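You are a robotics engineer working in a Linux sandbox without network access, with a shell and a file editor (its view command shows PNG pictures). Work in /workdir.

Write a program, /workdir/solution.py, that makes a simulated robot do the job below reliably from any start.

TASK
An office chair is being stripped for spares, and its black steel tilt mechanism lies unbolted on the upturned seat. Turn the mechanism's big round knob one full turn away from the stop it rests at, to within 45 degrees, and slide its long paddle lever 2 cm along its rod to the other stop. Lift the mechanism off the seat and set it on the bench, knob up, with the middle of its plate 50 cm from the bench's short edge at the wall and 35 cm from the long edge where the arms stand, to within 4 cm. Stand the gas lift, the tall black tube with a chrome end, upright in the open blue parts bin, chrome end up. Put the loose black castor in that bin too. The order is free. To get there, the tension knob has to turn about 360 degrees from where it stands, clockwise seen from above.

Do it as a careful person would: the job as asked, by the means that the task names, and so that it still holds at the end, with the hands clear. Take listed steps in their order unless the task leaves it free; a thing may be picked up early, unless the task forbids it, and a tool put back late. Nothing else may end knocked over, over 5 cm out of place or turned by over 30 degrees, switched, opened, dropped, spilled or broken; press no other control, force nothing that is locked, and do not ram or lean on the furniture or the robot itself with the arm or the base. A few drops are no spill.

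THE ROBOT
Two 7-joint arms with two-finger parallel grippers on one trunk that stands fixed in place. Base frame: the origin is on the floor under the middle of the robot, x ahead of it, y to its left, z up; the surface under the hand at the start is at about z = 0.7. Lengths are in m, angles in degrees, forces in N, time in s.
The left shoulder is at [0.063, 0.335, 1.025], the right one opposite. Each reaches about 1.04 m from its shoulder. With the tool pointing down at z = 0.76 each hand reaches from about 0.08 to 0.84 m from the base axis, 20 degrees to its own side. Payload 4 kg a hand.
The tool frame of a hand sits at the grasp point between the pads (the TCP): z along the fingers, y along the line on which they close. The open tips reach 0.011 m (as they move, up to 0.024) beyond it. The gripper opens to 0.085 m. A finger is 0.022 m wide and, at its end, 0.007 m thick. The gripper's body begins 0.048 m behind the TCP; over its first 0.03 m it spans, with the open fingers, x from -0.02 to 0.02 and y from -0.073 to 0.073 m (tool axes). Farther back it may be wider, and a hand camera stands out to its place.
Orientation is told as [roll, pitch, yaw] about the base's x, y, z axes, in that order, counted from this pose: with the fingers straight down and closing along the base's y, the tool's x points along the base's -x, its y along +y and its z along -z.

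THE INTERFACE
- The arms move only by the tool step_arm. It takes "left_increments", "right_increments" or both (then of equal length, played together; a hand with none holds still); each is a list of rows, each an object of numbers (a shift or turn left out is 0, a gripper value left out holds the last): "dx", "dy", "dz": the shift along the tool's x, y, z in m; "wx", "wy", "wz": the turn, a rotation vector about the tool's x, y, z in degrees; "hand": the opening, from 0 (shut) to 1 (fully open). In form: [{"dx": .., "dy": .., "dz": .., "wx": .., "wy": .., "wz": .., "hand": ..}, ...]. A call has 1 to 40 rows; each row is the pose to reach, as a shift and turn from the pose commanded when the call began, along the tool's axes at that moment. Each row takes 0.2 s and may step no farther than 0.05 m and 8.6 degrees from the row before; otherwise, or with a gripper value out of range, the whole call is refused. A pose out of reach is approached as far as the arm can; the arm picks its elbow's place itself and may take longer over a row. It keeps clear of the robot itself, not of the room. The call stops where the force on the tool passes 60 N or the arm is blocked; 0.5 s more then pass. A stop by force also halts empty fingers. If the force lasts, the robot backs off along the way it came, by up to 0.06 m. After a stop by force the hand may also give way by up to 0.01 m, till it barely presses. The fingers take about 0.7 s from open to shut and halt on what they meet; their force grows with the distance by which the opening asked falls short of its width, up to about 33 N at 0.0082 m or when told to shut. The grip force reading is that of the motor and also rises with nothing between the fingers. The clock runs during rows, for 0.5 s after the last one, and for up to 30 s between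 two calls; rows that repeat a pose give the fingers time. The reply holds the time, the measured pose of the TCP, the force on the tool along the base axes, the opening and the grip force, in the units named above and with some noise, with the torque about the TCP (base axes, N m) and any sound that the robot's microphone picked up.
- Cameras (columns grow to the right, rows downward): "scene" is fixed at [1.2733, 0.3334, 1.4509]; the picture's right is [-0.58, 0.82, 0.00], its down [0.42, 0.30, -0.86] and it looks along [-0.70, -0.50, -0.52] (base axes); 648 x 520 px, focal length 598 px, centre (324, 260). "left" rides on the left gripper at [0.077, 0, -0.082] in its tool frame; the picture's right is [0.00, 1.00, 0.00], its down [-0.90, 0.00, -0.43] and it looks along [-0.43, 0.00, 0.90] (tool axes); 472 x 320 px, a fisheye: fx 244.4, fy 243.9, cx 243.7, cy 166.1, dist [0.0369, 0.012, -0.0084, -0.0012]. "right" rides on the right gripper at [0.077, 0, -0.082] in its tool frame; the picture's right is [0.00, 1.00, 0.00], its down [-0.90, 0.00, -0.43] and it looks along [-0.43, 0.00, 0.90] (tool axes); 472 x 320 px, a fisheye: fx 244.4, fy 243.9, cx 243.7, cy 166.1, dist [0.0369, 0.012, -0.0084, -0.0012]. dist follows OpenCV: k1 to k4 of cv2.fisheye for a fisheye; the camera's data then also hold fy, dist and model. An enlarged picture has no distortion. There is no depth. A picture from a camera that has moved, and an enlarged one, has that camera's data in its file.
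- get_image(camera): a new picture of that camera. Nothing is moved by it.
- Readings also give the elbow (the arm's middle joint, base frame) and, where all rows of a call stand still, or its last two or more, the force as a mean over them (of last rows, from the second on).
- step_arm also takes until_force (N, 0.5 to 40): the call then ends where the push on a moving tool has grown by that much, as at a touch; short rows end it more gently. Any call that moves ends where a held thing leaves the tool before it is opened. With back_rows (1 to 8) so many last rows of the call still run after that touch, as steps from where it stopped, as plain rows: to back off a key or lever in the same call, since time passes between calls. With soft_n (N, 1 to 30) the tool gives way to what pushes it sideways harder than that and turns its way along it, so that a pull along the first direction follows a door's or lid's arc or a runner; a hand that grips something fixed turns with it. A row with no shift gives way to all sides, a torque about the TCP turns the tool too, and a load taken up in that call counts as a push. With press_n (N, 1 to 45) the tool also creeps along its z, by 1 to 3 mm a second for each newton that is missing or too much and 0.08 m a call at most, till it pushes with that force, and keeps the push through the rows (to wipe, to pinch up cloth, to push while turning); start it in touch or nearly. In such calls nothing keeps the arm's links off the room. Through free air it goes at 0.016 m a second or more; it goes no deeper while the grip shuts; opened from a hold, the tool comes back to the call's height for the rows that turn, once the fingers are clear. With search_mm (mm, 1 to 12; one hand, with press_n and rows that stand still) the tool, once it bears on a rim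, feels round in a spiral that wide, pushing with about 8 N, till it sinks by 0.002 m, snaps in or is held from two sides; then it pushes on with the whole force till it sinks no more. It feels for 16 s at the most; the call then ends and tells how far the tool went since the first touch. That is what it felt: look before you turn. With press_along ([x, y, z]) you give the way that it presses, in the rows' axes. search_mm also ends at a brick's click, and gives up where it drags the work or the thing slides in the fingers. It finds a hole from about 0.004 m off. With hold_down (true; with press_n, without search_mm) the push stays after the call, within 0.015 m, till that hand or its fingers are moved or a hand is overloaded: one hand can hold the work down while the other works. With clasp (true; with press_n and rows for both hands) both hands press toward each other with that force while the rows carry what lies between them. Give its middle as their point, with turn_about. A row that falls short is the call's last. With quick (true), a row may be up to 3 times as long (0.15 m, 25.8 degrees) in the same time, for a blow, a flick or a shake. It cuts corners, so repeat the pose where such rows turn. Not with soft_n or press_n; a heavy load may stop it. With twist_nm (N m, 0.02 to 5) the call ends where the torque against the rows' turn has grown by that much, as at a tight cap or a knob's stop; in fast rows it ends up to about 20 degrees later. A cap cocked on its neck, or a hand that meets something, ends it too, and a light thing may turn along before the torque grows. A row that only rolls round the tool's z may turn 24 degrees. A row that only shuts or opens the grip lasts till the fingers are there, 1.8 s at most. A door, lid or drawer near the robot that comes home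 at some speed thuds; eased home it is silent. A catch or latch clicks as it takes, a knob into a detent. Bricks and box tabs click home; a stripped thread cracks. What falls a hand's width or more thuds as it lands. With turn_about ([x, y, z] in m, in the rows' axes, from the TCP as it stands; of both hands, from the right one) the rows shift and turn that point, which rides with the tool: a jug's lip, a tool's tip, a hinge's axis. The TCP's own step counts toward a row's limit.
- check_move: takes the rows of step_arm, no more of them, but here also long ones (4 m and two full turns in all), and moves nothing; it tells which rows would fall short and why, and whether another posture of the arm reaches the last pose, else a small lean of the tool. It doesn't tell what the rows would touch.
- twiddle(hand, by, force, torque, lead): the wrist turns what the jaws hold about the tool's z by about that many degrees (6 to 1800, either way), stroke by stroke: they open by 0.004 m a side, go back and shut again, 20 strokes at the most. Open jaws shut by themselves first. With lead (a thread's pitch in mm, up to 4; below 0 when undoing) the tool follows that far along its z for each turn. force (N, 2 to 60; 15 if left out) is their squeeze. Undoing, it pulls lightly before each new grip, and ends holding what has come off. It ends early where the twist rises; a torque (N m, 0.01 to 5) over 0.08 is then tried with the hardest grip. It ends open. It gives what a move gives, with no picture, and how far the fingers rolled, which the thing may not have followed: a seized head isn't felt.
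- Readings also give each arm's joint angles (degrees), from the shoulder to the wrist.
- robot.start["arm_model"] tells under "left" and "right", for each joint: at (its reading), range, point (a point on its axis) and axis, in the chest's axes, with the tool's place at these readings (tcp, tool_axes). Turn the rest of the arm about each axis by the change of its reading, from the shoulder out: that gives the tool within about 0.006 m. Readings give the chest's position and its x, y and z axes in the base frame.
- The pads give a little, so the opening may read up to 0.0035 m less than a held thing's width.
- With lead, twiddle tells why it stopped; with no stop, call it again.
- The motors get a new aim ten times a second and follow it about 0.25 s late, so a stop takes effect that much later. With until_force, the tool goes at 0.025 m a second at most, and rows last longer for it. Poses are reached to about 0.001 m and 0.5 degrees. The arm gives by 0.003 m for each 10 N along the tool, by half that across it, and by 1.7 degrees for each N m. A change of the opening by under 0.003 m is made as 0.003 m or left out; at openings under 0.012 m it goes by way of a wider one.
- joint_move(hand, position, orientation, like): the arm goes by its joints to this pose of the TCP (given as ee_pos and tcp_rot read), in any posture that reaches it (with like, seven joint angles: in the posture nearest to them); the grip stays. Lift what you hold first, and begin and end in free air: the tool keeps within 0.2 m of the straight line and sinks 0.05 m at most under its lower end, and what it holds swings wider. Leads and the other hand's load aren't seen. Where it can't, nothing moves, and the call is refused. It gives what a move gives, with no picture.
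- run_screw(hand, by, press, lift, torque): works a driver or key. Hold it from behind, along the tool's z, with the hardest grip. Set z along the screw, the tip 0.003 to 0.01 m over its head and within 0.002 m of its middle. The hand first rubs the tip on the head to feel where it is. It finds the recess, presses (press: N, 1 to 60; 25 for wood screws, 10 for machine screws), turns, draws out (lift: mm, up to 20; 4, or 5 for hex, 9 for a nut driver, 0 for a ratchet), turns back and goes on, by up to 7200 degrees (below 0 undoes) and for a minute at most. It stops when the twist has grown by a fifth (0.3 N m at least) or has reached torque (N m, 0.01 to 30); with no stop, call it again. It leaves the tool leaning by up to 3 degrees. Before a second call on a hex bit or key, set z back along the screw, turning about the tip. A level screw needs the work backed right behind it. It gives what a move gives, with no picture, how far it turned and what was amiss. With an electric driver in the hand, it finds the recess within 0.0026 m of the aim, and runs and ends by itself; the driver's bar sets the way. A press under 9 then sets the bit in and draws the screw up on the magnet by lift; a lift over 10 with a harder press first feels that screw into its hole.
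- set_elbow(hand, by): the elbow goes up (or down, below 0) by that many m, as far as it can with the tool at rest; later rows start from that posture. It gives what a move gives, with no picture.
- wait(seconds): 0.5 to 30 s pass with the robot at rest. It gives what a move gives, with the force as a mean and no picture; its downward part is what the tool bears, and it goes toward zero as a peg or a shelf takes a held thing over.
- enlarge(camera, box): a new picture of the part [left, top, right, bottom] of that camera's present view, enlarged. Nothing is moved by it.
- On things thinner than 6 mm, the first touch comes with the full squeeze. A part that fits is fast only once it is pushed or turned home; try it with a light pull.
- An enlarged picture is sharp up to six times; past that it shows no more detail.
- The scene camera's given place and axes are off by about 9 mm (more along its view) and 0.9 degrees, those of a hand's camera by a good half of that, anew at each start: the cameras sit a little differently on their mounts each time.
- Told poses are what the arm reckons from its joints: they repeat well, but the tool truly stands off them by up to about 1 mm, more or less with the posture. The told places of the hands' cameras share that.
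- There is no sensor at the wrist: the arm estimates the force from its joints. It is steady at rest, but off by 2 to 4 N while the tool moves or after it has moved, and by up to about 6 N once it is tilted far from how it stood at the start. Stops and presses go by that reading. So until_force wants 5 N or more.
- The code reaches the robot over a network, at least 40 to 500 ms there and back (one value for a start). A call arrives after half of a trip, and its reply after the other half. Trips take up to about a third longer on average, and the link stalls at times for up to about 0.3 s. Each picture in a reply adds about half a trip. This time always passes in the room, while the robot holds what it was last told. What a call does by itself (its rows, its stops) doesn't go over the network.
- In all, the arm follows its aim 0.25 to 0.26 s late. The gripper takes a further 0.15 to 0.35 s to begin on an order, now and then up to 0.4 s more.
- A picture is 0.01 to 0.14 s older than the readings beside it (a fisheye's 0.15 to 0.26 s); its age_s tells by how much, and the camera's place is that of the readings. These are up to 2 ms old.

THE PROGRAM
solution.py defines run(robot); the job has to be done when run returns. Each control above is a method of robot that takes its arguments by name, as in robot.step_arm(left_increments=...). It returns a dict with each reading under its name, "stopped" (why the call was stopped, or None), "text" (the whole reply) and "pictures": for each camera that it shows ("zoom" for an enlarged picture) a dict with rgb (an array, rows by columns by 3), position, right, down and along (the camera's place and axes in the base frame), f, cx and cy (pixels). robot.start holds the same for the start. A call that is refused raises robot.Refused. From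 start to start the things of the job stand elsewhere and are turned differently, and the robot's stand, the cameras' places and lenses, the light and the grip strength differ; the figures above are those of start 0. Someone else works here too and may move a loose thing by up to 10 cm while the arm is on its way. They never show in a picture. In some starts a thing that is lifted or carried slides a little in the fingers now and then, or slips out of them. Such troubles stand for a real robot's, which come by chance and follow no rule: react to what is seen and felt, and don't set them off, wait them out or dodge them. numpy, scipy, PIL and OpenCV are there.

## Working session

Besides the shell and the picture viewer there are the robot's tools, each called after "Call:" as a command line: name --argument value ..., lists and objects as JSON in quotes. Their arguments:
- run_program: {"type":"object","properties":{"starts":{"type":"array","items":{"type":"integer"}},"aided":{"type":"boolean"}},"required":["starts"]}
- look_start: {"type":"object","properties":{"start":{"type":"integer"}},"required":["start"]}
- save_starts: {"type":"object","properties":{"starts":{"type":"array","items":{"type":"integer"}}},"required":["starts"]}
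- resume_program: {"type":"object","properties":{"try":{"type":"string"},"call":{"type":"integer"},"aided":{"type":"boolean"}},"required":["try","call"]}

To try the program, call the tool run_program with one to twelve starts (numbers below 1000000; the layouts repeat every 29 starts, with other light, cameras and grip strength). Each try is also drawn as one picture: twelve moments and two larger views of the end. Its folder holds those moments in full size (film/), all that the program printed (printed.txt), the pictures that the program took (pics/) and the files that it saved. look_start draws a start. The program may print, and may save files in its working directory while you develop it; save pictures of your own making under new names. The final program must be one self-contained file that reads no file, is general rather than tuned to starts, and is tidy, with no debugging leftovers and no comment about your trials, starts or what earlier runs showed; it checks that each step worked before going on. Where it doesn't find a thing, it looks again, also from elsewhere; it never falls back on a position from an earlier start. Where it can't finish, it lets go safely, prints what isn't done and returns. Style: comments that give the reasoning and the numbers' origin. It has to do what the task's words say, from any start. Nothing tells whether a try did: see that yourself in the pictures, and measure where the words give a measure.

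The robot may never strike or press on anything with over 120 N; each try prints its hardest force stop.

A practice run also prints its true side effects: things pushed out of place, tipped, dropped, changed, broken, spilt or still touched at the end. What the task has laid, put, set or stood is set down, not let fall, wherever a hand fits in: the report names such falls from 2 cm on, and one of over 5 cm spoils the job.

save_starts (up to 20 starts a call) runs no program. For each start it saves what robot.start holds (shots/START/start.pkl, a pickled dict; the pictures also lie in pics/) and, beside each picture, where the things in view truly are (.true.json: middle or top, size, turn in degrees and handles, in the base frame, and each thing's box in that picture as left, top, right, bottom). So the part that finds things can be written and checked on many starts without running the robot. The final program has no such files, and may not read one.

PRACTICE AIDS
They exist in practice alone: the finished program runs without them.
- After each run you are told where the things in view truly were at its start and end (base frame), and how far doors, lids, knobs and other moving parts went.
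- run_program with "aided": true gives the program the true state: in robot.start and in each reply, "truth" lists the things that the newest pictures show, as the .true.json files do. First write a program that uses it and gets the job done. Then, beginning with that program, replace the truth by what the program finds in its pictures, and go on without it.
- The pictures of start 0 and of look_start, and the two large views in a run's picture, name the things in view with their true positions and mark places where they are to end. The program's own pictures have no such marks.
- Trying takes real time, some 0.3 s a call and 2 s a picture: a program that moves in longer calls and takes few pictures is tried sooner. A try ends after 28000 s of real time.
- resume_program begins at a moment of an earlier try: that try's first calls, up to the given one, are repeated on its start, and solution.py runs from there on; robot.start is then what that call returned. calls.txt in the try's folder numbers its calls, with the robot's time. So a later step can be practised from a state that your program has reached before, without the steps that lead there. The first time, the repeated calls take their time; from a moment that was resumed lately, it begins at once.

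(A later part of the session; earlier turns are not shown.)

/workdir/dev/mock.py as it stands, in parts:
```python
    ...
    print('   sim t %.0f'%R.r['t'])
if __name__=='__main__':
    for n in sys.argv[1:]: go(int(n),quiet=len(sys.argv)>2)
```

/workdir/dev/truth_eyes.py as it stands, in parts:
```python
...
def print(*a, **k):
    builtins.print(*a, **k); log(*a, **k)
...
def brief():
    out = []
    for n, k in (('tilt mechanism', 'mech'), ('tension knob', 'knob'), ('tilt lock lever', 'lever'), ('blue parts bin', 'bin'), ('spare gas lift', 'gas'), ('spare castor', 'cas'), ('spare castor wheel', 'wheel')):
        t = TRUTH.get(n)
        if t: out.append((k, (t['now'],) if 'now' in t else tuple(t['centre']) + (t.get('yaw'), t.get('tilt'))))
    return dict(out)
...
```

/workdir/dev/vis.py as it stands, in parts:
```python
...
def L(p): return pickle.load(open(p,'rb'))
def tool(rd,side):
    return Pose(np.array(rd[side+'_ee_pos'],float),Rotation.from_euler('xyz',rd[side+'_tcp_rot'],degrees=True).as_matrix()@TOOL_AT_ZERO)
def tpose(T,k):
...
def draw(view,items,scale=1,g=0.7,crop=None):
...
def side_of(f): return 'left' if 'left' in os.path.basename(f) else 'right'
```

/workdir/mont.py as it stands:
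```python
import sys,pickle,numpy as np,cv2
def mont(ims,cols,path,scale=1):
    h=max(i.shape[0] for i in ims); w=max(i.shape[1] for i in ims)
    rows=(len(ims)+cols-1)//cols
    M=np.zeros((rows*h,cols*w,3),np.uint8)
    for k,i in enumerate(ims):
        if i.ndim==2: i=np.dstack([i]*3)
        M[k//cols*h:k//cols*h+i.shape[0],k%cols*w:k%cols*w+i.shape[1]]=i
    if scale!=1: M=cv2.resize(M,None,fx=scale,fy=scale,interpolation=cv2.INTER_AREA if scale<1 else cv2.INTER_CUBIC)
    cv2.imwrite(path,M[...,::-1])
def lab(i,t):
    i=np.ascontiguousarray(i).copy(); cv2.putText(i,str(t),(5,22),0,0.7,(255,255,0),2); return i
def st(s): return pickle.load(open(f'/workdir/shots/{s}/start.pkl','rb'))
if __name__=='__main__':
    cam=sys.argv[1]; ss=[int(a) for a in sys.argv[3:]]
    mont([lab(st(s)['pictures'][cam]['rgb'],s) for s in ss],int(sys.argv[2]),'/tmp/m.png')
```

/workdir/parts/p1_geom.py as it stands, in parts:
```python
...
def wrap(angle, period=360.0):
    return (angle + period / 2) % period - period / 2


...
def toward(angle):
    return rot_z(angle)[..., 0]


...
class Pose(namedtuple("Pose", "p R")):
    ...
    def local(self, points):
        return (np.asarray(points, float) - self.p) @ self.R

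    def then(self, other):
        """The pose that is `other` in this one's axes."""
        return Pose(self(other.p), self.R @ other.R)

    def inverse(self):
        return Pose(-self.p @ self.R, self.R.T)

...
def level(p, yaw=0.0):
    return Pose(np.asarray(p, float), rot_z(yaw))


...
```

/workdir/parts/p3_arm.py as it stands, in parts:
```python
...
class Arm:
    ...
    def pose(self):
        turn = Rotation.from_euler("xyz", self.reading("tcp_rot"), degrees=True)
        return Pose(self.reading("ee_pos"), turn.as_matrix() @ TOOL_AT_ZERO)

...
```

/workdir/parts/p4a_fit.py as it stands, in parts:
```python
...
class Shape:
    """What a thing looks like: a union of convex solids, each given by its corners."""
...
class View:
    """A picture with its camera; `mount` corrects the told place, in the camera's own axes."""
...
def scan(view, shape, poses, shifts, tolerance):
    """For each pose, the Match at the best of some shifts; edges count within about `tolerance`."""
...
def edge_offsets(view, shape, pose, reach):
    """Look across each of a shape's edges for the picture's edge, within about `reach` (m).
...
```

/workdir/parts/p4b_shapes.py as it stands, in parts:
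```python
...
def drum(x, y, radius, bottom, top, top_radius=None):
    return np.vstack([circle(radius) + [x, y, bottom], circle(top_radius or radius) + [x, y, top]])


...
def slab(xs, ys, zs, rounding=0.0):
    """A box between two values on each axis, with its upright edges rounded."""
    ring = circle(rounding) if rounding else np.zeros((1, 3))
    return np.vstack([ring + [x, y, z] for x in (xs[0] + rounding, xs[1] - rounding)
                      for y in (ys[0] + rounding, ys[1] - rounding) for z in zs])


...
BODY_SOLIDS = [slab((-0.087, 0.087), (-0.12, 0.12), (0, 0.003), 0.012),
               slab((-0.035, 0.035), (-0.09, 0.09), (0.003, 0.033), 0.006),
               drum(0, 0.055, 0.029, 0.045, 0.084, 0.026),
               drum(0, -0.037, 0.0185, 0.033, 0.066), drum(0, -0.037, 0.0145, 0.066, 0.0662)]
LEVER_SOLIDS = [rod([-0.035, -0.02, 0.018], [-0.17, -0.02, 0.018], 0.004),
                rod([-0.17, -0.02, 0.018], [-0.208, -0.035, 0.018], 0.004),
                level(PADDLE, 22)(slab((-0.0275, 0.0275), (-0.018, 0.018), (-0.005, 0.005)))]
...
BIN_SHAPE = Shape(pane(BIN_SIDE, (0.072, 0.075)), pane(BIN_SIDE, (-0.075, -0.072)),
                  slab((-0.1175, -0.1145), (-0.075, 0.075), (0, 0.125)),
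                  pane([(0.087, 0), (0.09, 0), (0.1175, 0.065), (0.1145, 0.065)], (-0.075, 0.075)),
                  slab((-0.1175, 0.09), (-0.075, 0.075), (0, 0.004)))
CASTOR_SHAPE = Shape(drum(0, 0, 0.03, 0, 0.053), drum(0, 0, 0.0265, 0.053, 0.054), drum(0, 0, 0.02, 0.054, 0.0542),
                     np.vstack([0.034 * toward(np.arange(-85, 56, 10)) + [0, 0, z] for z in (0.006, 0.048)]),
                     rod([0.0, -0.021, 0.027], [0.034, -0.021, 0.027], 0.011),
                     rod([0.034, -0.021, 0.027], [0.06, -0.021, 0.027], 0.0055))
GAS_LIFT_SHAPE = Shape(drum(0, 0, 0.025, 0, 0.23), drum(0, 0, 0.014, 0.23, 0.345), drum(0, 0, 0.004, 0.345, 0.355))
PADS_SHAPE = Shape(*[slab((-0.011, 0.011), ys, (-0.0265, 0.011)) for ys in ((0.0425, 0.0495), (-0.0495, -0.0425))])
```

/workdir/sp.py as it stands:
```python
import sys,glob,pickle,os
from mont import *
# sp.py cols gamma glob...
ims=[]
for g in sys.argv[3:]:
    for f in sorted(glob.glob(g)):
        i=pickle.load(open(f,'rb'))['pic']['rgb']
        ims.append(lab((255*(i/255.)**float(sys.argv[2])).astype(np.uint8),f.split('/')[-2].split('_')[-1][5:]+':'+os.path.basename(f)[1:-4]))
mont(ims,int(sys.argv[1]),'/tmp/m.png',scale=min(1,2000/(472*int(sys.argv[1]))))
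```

View /tmp/m.png

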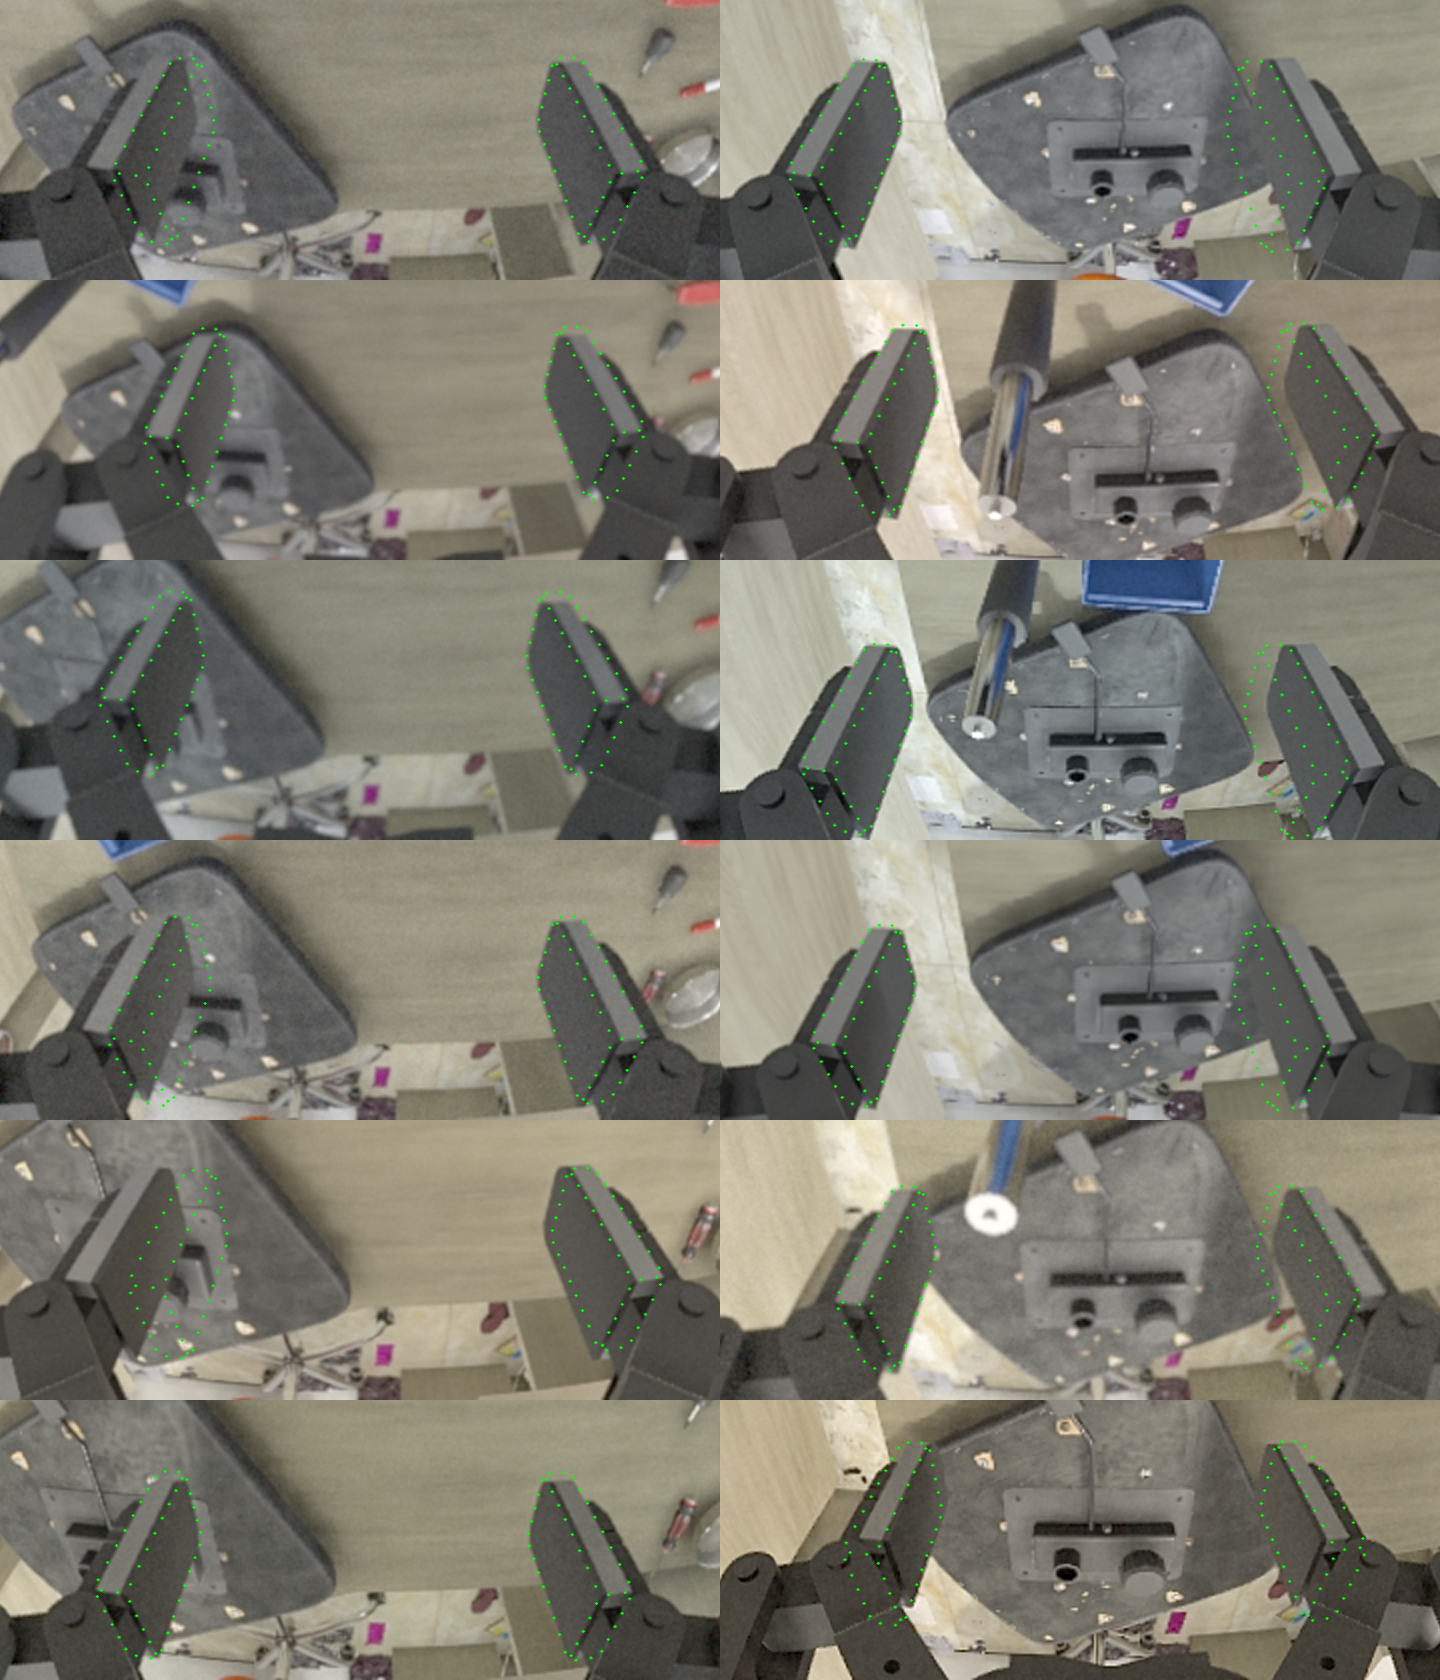

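```bash
cd /workdir; cat > /tmp/a.py <<'E'
from vis import *
def pads(g=0.0425,th=0.007,w=0.011,tip=0.011,back=-0.0265):
    return Shape(*[slab((-w,w), ys, (back,tip)) for ys in ((g,g+th), (-g-th,-g))])
a=np.arange(-.016,.0161,.0016)
G=np.array([[x,y,z] for x in a for y in a for z in a])
data=[]
t0=time.time()
for s in range(40):
  for side in ('left','right'):
    d=st(s); v=View(d['pictures'][side],I); T=tool(d,side)
    m=scan(v,PADS_SHAPE,[T],G@v.camera.R.T,0.001)[0]
    f=fit([v],PADS_SHAPE,m.pose,[.006]*3+[.01]*3,0.002)
    data.append((s,side,v,T,m,f))
print(time.time()-t0)
off=np.array([(f.pose.p-T.p)@v.camera.R*1000 for s,side,v,T,m,f in data]); sc=np.array([(m.score,f.score) for s,side,v,T,m,f in data])
print(off.mean(0),off.std(0),np.abs(off).max(0),sc.mean(0),np.sort(sc[:,1])[:8])
base=dict(g=0.0425,th=0.007,w=0.011,tip=0.011,back=-0.0265)
for k in base:
    r=[]
    for dlt in (-.002,-.001,0,.001,.002):
        S=pads(**{**base,k:base[k]+dlt})
        r.append(np.mean([fit([v],S,f.pose,[.006]*3+[.01]*3,0.0015).score for s,side,v,T,m,f in data[:40]]))
    print(k,np.round(r,3))
ims=[lab(draw(v,[(PADS_SHAPE,f.pose,(0,255,0))],2,0.6,(60,180,420,320)),f'{s} {f.score:.2f}') for s,side,v,T,m,f in sorted(data,key=lambda x:x[5].score)[:6]]
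mont(ims,2,'/tmp/m.png')
E
./py /tmp/a.py
```

```text
7.019920349121094
[ 0.647 -0.989 -0.446] [3.141 3.297 6.143] [ 6.769 10.139 15.288] [0.526 0.631] [0.455 0.504 0.521 0.533 0.534 0.535 0.544 0.548]
g [0.608 0.661 0.645 0.614 0.631]
th [0.706 0.719 0.645 0.585 0.609]
w [0.475 0.594 0.645 0.583 0.565]
tip [0.643 0.63  0.645 0.649 0.621]
back [0.614 0.645 0.645 0.624 0.639]
```

```bash
cd /workdir; cat >> /tmp/a.py <<'E'
def ev(b,full=False):
    S=pads(**b); fs=[fit([v],S,f.pose,[.006]*3+[.01]*3,0.0015) for s,side,v,T,m,f in data]
    if full:
        off=np.array([(f.pose.p-d[3].p)@d[2].camera.R*1000 for d,f in zip(data,fs)]); print(off.mean(0),off.std(0))
    return np.mean([f.score for f in fs])
base=dict(g=0.0425,th=0.006,w=0.011,tip=0.011,back=-0.0265); best=ev(base,True)
for it in range(2):
  for k in base:
    for dlt in (-.0005,.0005):
        while True:
            b={**base,k:base[k]+dlt}; e=ev(b)
            if e>best: best,base=e,b
            else: break
  print(base,best); ev(base,True)
E
./py /tmp/a.py | tail -5
```

```text
[ 0.647 -1.659 -1.061] [3.122 3.257 6.215]
{'g': 0.0425, 'th': 0.006, 'w': 0.011, 'tip': 0.0115, 'back': -0.0265} 0.716404850445316
[ 0.648 -1.597 -1.196] [3.125 3.246 6.249]
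{'g': 0.043000000000000003, 'th': 0.006, 'w': 0.011, 'tip': 0.0115, 'back': -0.0265} 0.7165293335075029
[ 0.657 -1.256 -0.247] [3.164 3.29  6.321]
```

```bash
cd /workdir; sed -i 's/((0.0425, 0.0495), (-0.0495, -0.0425))/((0.0425, 0.0485), (-0.0485, -0.0425))/' parts/p4b_shapes.py
cat >> dev/vis.py <<'E'
def mount_of(picture,T):
    v=View(picture,I); a=np.arange(-.0128,.013,.0016)
    G=np.array([[x,y,z] for x in a for y in a for z in np.arange(-.02,.0201,.002)])
    f=fit([v],PADS_SHAPE,scan(v,PADS_SHAPE,[T],G@v.camera.R.T,0.001)[0].pose,[.006]*3+[.005]*3,0.002)
    return v.camera.inverse().then(T).then(f.pose.inverse()).then(v.camera)
_M={}
def mounts(d):
    if d not in _M:
        _M[d]={}
        for side in ('left','right'):
            p=L(sorted(glob.glob(f'{d}/p*_sv_{side}.pkl'))[0]); _M[d][side]=mount_of(p['pic'],tool(p['readings'],side))
    return _M[d]
def load(f):
    p=L(f); side=side_of(f); return View(p['pic'],mounts(os.path.dirname(f))[side]),p['truth'],p['readings'],side
E
cat > /tmp/b.py <<'E'
from vis import *
MS=Shape(*BODY_SOLIDS,*LEVER_SOLIDS)
SH=dict(til=MS,bin=BIN_SHAPE,cas=CASTOR_SHAPE,gas=GAS_LIFT_SHAPE)
ims=[]
for f in sys.argv[1:]:
    v,T,rd,side=load(f); k=[k for k in SH if k in os.path.basename(f)][0]
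    t=tpose(T,k); m=fit([v],SH[k],t,[.01,.01,.003,.01,.01,.05],0.005)
    print(f,round(m.score,2),(m.pose.p-t.p)*1000,wrap(m.pose.yaw-t.yaw))
    ims.append(draw(v,[(SH[k],m.pose,(0,255,0))],2,0.6))
mont(ims,2,'/tmp/m.png')
E
./py /tmp/b.py runs/013_start2/p005* runs/013_start15/p005* runs/013_start2/p002* runs/013_start2/p003*
```

```text
runs/013_start2/p005_sv_right_tilZ.pkl 0.46 [-3.143  0.6    0.205] 0.8371347550150006
runs/013_start15/p005_sv_right_tilZ.pkl 0.47 [-10.635   2.507  -0.11 ] 0.4220894079462312
runs/013_start2/p002_sv_left_casZ.pkl 0.68 [-4.609  5.073  0.18 ] -0.19192982295226102
runs/013_start2/p003_sv_left_binZ.pkl 0.36 [-3.196  2.119 -2.527] 0.1663617216415787
```

View /tmp/m.png

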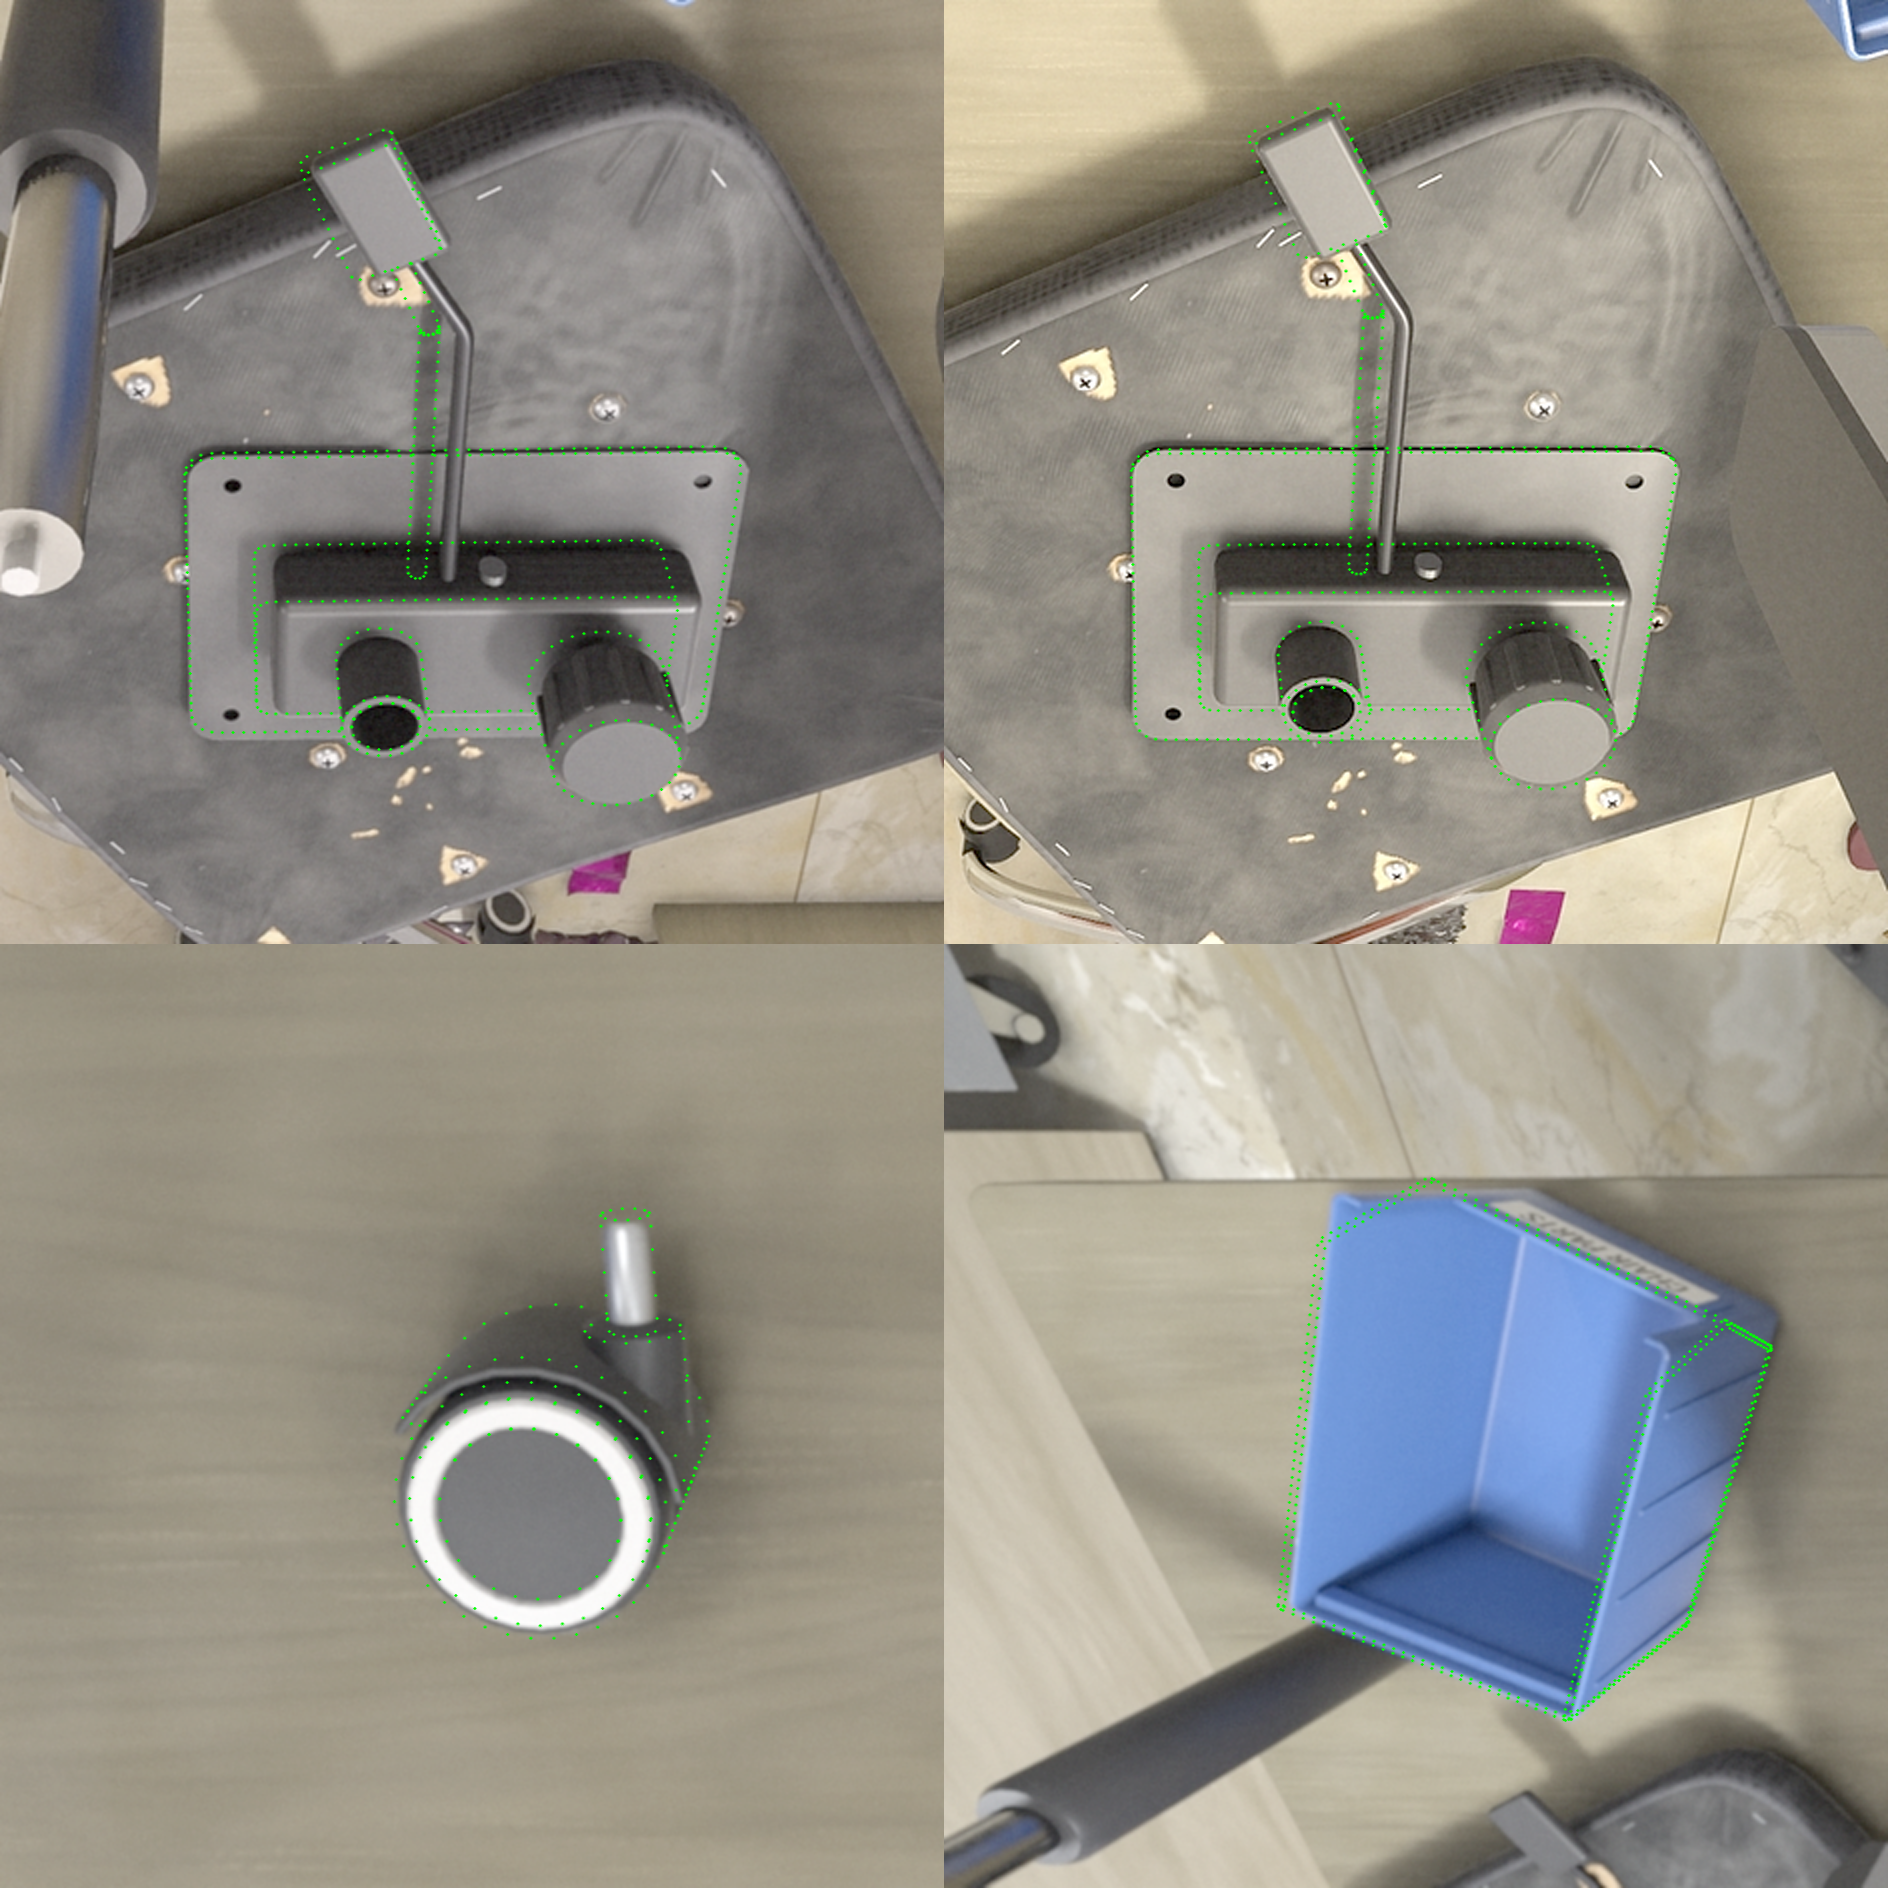

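```bash
cd /workdir; python3 sp.py 4 0.8 runs/013_start{24,15,13,7,8,10}/p003*.pkl runs/012_start{6,18}/p003*.pkl
```

```text
(no output)
```

View /tmp/m.png

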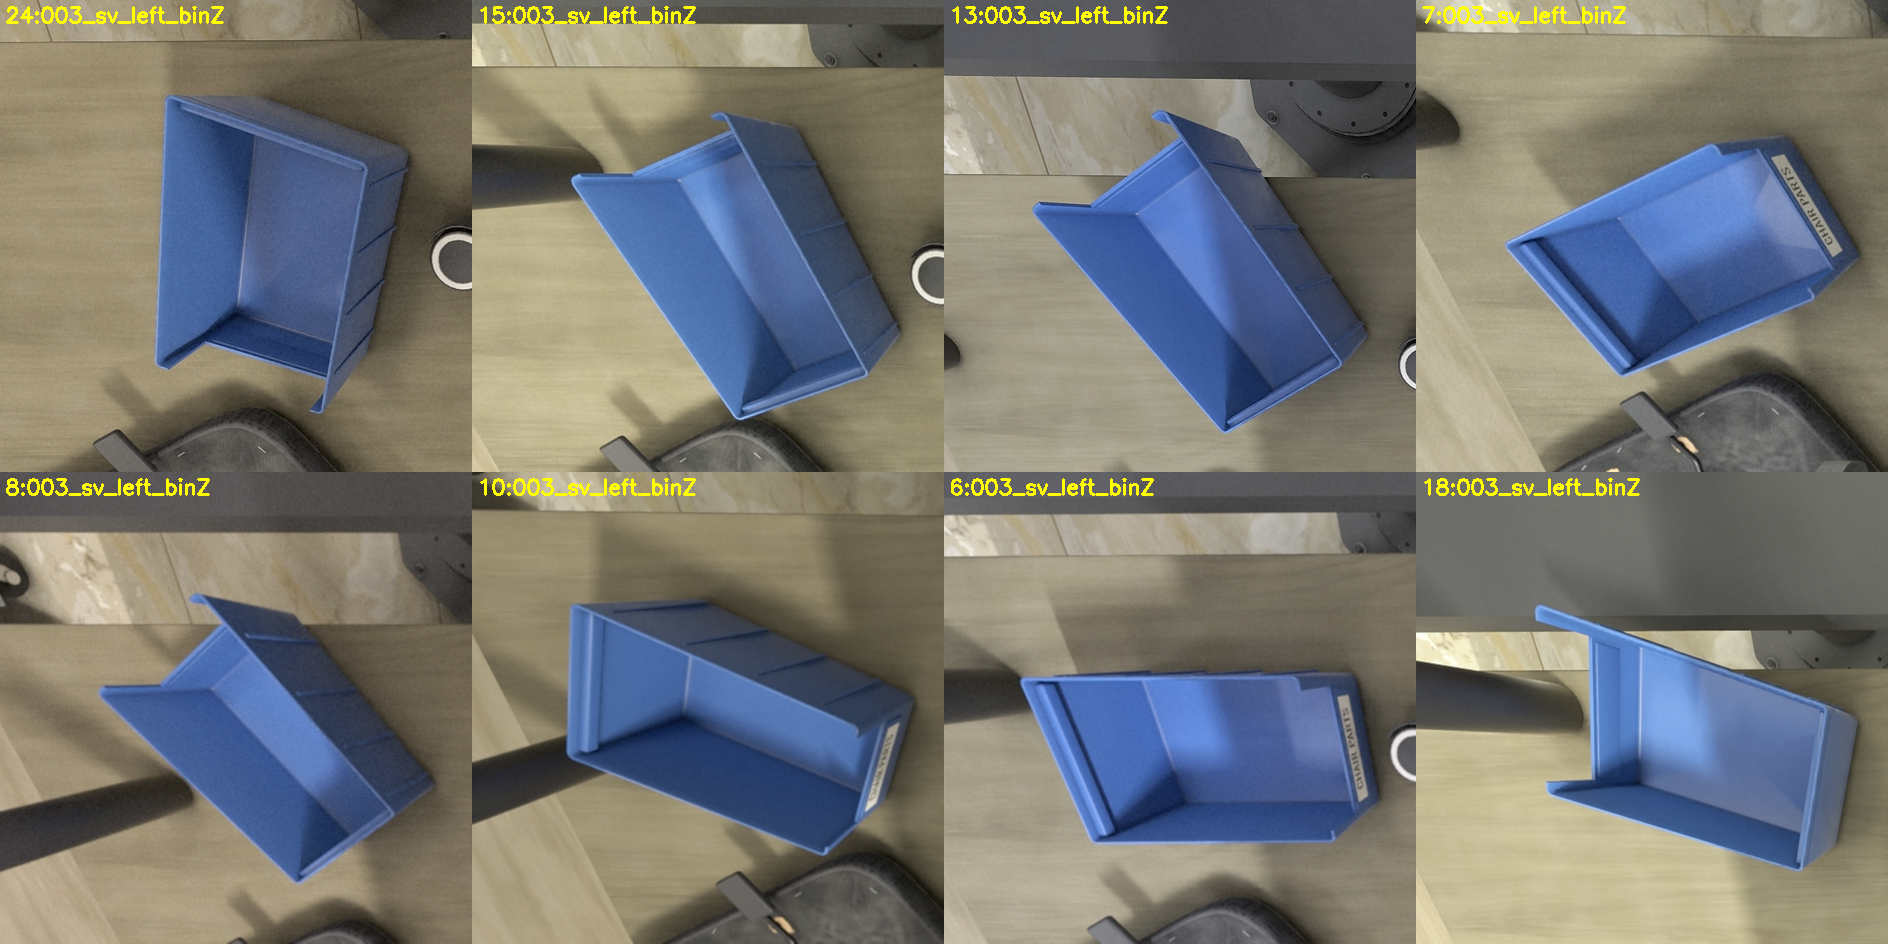

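```bash
cd /workdir; cat > dev/tune.py <<'E'
from vis import *
def mech(px=.087,py=.12,pz=.003,hx=.035,hy0=-.082,hy1=.098,hz=.033,kx=0,ky=.055,kr=.0275,kb=.045,ks=.076,kt=.084,ktr=.024,sx=0,sy=-.037,sr=.018,si=.0145,sz=.066,ry=-.007,rz=.018,rr=.004,bx=-.17,ex=-.205,ey=-.03,dx=-.232,dy=-.043,dz=.02,dyaw=.025,dl=.026,dw=.017,dh=.004,slide=0,hox=.07,hoy=.104,hr=.004):
    body=[slab((-px,px),(-py,py),(0,pz),.012),slab((-hx,hx),(hy0,hy1),(pz,hz),.006),
      np.vstack([drum(kx,ky,kr,kb,ks),drum(kx,ky,ktr,kt,kt)]),drum(sx,sy,sr,hz,sz),drum(sx,sy,si,sz,sz+.0002)]
    lever=[rod([-hx+slide,ry,rz],[bx,ry,rz],rr),rod([bx,ry,rz],[ex,ey,rz],rr),level([dx,dy,dz],dyaw*1000)(slab((-dl,dl),(-dw,dw),(-dh,dh)))]
    return Shape(*body,*[s-[slide,0,0] for s in lever])
def bin_(x0=-.1175,x1=.1175,y=.073,top=.125,front=.065,tx=0,ty=0,w=.0025,fl=.004,lip=.012,lipz=.12):
    def hull(xs,ys,zs): 
        P=slab(xs,ys,zs); k=(1-P[:,2]/top); P[:,0]-=np.sign(P[:,0])*tx*k; P[:,1]-=np.sign(P[:,1])*ty*k; return P
    return Shape(hull((x0,x1),(y-w,y),(0,top)),hull((x0,x1),(-y,-y+w),(0,top)),hull((x0,x0+w),(-y+w,y-w),(0,top)),hull((x1-w,x1),(-y+w,y-w),(0,front)),hull((x0+w,x1-w),(-y+w,y-w),(0,fl)),
       slab((x0+w,x0+lip),(-y+w,y-w),(lipz-.01,lipz)))
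def cas(r=.0295,wt=.052,ro=.026,ri=.0195,z=.054,hr=.033,h0=-.085,h1=.055,hz0=.006,hz1=.046,by=-.021,br=.01,bx=.034,sx=.058,sr=.005,sz=.027):
    return Shape(drum(0,0,r,.054-wt,wt),drum(0,0,ro,wt,z),drum(0,0,ri,z,z+.0002),np.vstack([hr*toward(np.linspace(h0,h1,15)*1000)+[0,0,q] for q in (hz0,hz1)]),
      rod([0,by,sz],[bx,by,sz],br),rod([bx,by,sz],[sx,by,sz],sr))
def gas(r=.025,r0=.025,zc=.03,h=.23,cr=.014,top=.345,br=.004,bt=.355):
    return Shape(np.vstack([drum(0,0,r0,0,0),drum(0,0,r,zc,h)]),drum(0,0,cr,h,top),drum(0,0,br,top,bt))
MK=dict(til=mech,bin=bin_,cas=cas,gas=gas)
def gripper_mask(v,rd,side):
    pass
if __name__=='__main__':
  import inspect
  k=sys.argv[1]; mk=MK[k]; P={n:p.default for n,p in inspect.signature(mk).parameters.items()}
  fixed={'slide','hox','hoy','hr'}|set(dict(bin=['top'],cas=['z'],gas=[],til=[])[k])
  files=[f for g in sys.argv[2:] for f in sorted(glob.glob(g))]
  D=[]
  for f in files:
    v,T,rd,side=load(f); sl=T['tilt lock lever']['now'] if k=='til' else 0
    if sl>0.001: continue
    D.append([f,v,tpose(T,k),tpose(T,k)])
  give=[.01,.01,.003,.01,.01,.03]
  def ev(P):
    S=mk(**P); r=[]
    for f,v,t,p in D:
        _,o,c,w=edge_offsets(v,S,p,0.0012); r.append(np.mean(c*np.exp(-.5*(o/(0.6*w))**2)) if len(o)>20 else 0)
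    return np.mean(r)
  for it in range(4):
    S=mk(**P)
    for d in D: d[3]=fit([d[1]],S,d[3],give,0.005 if it==0 else 0.002).pose
    best=ev(P); print(it,len(D),round(best,3),'mean off (part axes)',np.mean([d[2].local(d[3].p) for d in D],0)*1000,'std',np.std([d[2].local(d[3].p) for d in D],0)*1000,'yaw',np.mean([wrap(d[3].yaw-d[2].yaw) for d in D]).round(2),flush=True)
    if it==3: break
    for n in P:
        if n in fixed: continue
        for st_ in ((.003,.001) if it==0 else (.001,.0005)):
          for sg in (1,-1):
            for _ in range(4):
                Q={**P,n:round(P[n]+sg*st_,5)}
                try: e=ev(Q)
                except Exception: break
                if e>best+2e-4: best,P=e,Q
                else: break
    print(','.join(f'{n}={x:g}' for n,x in P.items()),flush=True)
  S=mk(**P); idx=np.linspace(0,len(D)-1,4).astype(int)
  mont([draw(D[i][1],[(S,D[i][3],(0,255,0))],2,0.6) for i in idx],2,f'/tmp/m_{k}.png',scale=0.75)
E
(./py dev/tune.py til 'runs/013*/p005*' 'runs/012_start[3-6]/p005*' 'runs/013_start[789]/*cl_til*' > /tmp/t1 2>&1 &
./py dev/tune.py bin 'runs/013*/p003*' 'runs/012_start[3-6]/p003*' 'runs/013*/p004*' > /tmp/t2 2>&1;  ./py dev/tune.py cas 'runs/013*/p002*' 'runs/01[23]*/*cl_cas*' > /tmp/t3 2>&1; ./py dev/tune.py gas 'runs/013*/p006*' 'runs/01[23]*/*cl_gas*' > /tmp/t4 2>&1; wait); tail -n 3 /tmp/t[1-4]
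```

```text
==> /tmp/t1 <==
2 19 0.478 mean off (part axes) [-1.179 -1.019  0.841] std [3.316 2.59  0.99 ] yaw 0.14
px=0.0875,py=0.1205,pz=0.003,hx=0.0345,hy0=-0.0825,hy1=0.098,hz=0.0335,kx=0,ky=0.0565,kr=0.0255,kb=0.048,ks=0.079,kt=0.084,ktr=0.0245,sx=0.0005,sy=-0.038,sr=0.018,si=0.014,sz=0.066,ry=-0.007,rz=0.0195,rr=0.0015,bx=-0.168,ex=-0.206,ey=-0.0295,dx=-0.232,dy=-0.043,dz=0.019,dyaw=0.0275,dl=0.0275,dw=0.0165,dh=0.0045,slide=0,hox=0.07,hoy=0.104,hr=0.004
3 19 0.497 mean off (part axes) [-1.441 -0.9    1.083] std [3.163 2.741 1.234] yaw 0.19

==> /tmp/t2 <==
2 20 0.392 mean off (part axes) [-0.073  0.437 -0.246] std [2.028 3.665 1.143] yaw 0.02
x0=-0.1175,x1=0.1175,y=0.073,top=0.125,front=0.0655,tx=0.0005,ty=0,w=0.0025,fl=0.004,lip=0.012,lipz=0.12
3 20 0.394 mean off (part axes) [-0.079  0.423 -0.237] std [2.121 3.692 1.334] yaw 0.04

==> /tmp/t3 <==
2 24 0.671 mean off (part axes) [ 0.447 -0.179  0.203] std [2.135 2.539 0.577] yaw -0.41
r=0.0295,wt=0.0525,ro=0.027,ri=0.0205,z=0.054,hr=0.033,h0=-0.088,h1=0.0565,hz0=0.0085,hz1=0.053,by=-0.0215,br=0.0105,bx=0.036,sx=0.059,sr=0.004,sz=0.029
3 24 0.675 mean off (part axes) [ 0.481 -0.195  0.059] std [2.14  2.526 0.775] yaw -0.55

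==> /tmp/t4 <==
2 24 0.506 mean off (part axes) [ 1.02  -0.023 -0.649] std [2.819 3.484 0.481] yaw -0.01
r=0.025,r0=0.025,zc=0.03,h=0.2255,cr=0.014,top=0.339,br=0.001,bt=0.355
3 24 0.506 mean off (part axes) [ 1.029 -0.035 -0.758] std [2.849 3.535 0.622] yaw -0.01
```

```bash
cd /workdir; python3 -c "
import cv2,numpy as np
a=[cv2.imread(f'/tmp/m_{k}.png') for k in ('til','gas')]
print([x.shape for x in a])
h=min(x.shape[0] for x in a)
cv2.imwrite('/tmp/m.png',cv2.resize(np.hstack([x[:h] for x in a]),None,fx=.7,fy=.7,interpolation=cv2.INTER_AREA))"
```

```text
[(1416, 1416, 3), (1416, 1416, 3)]
```

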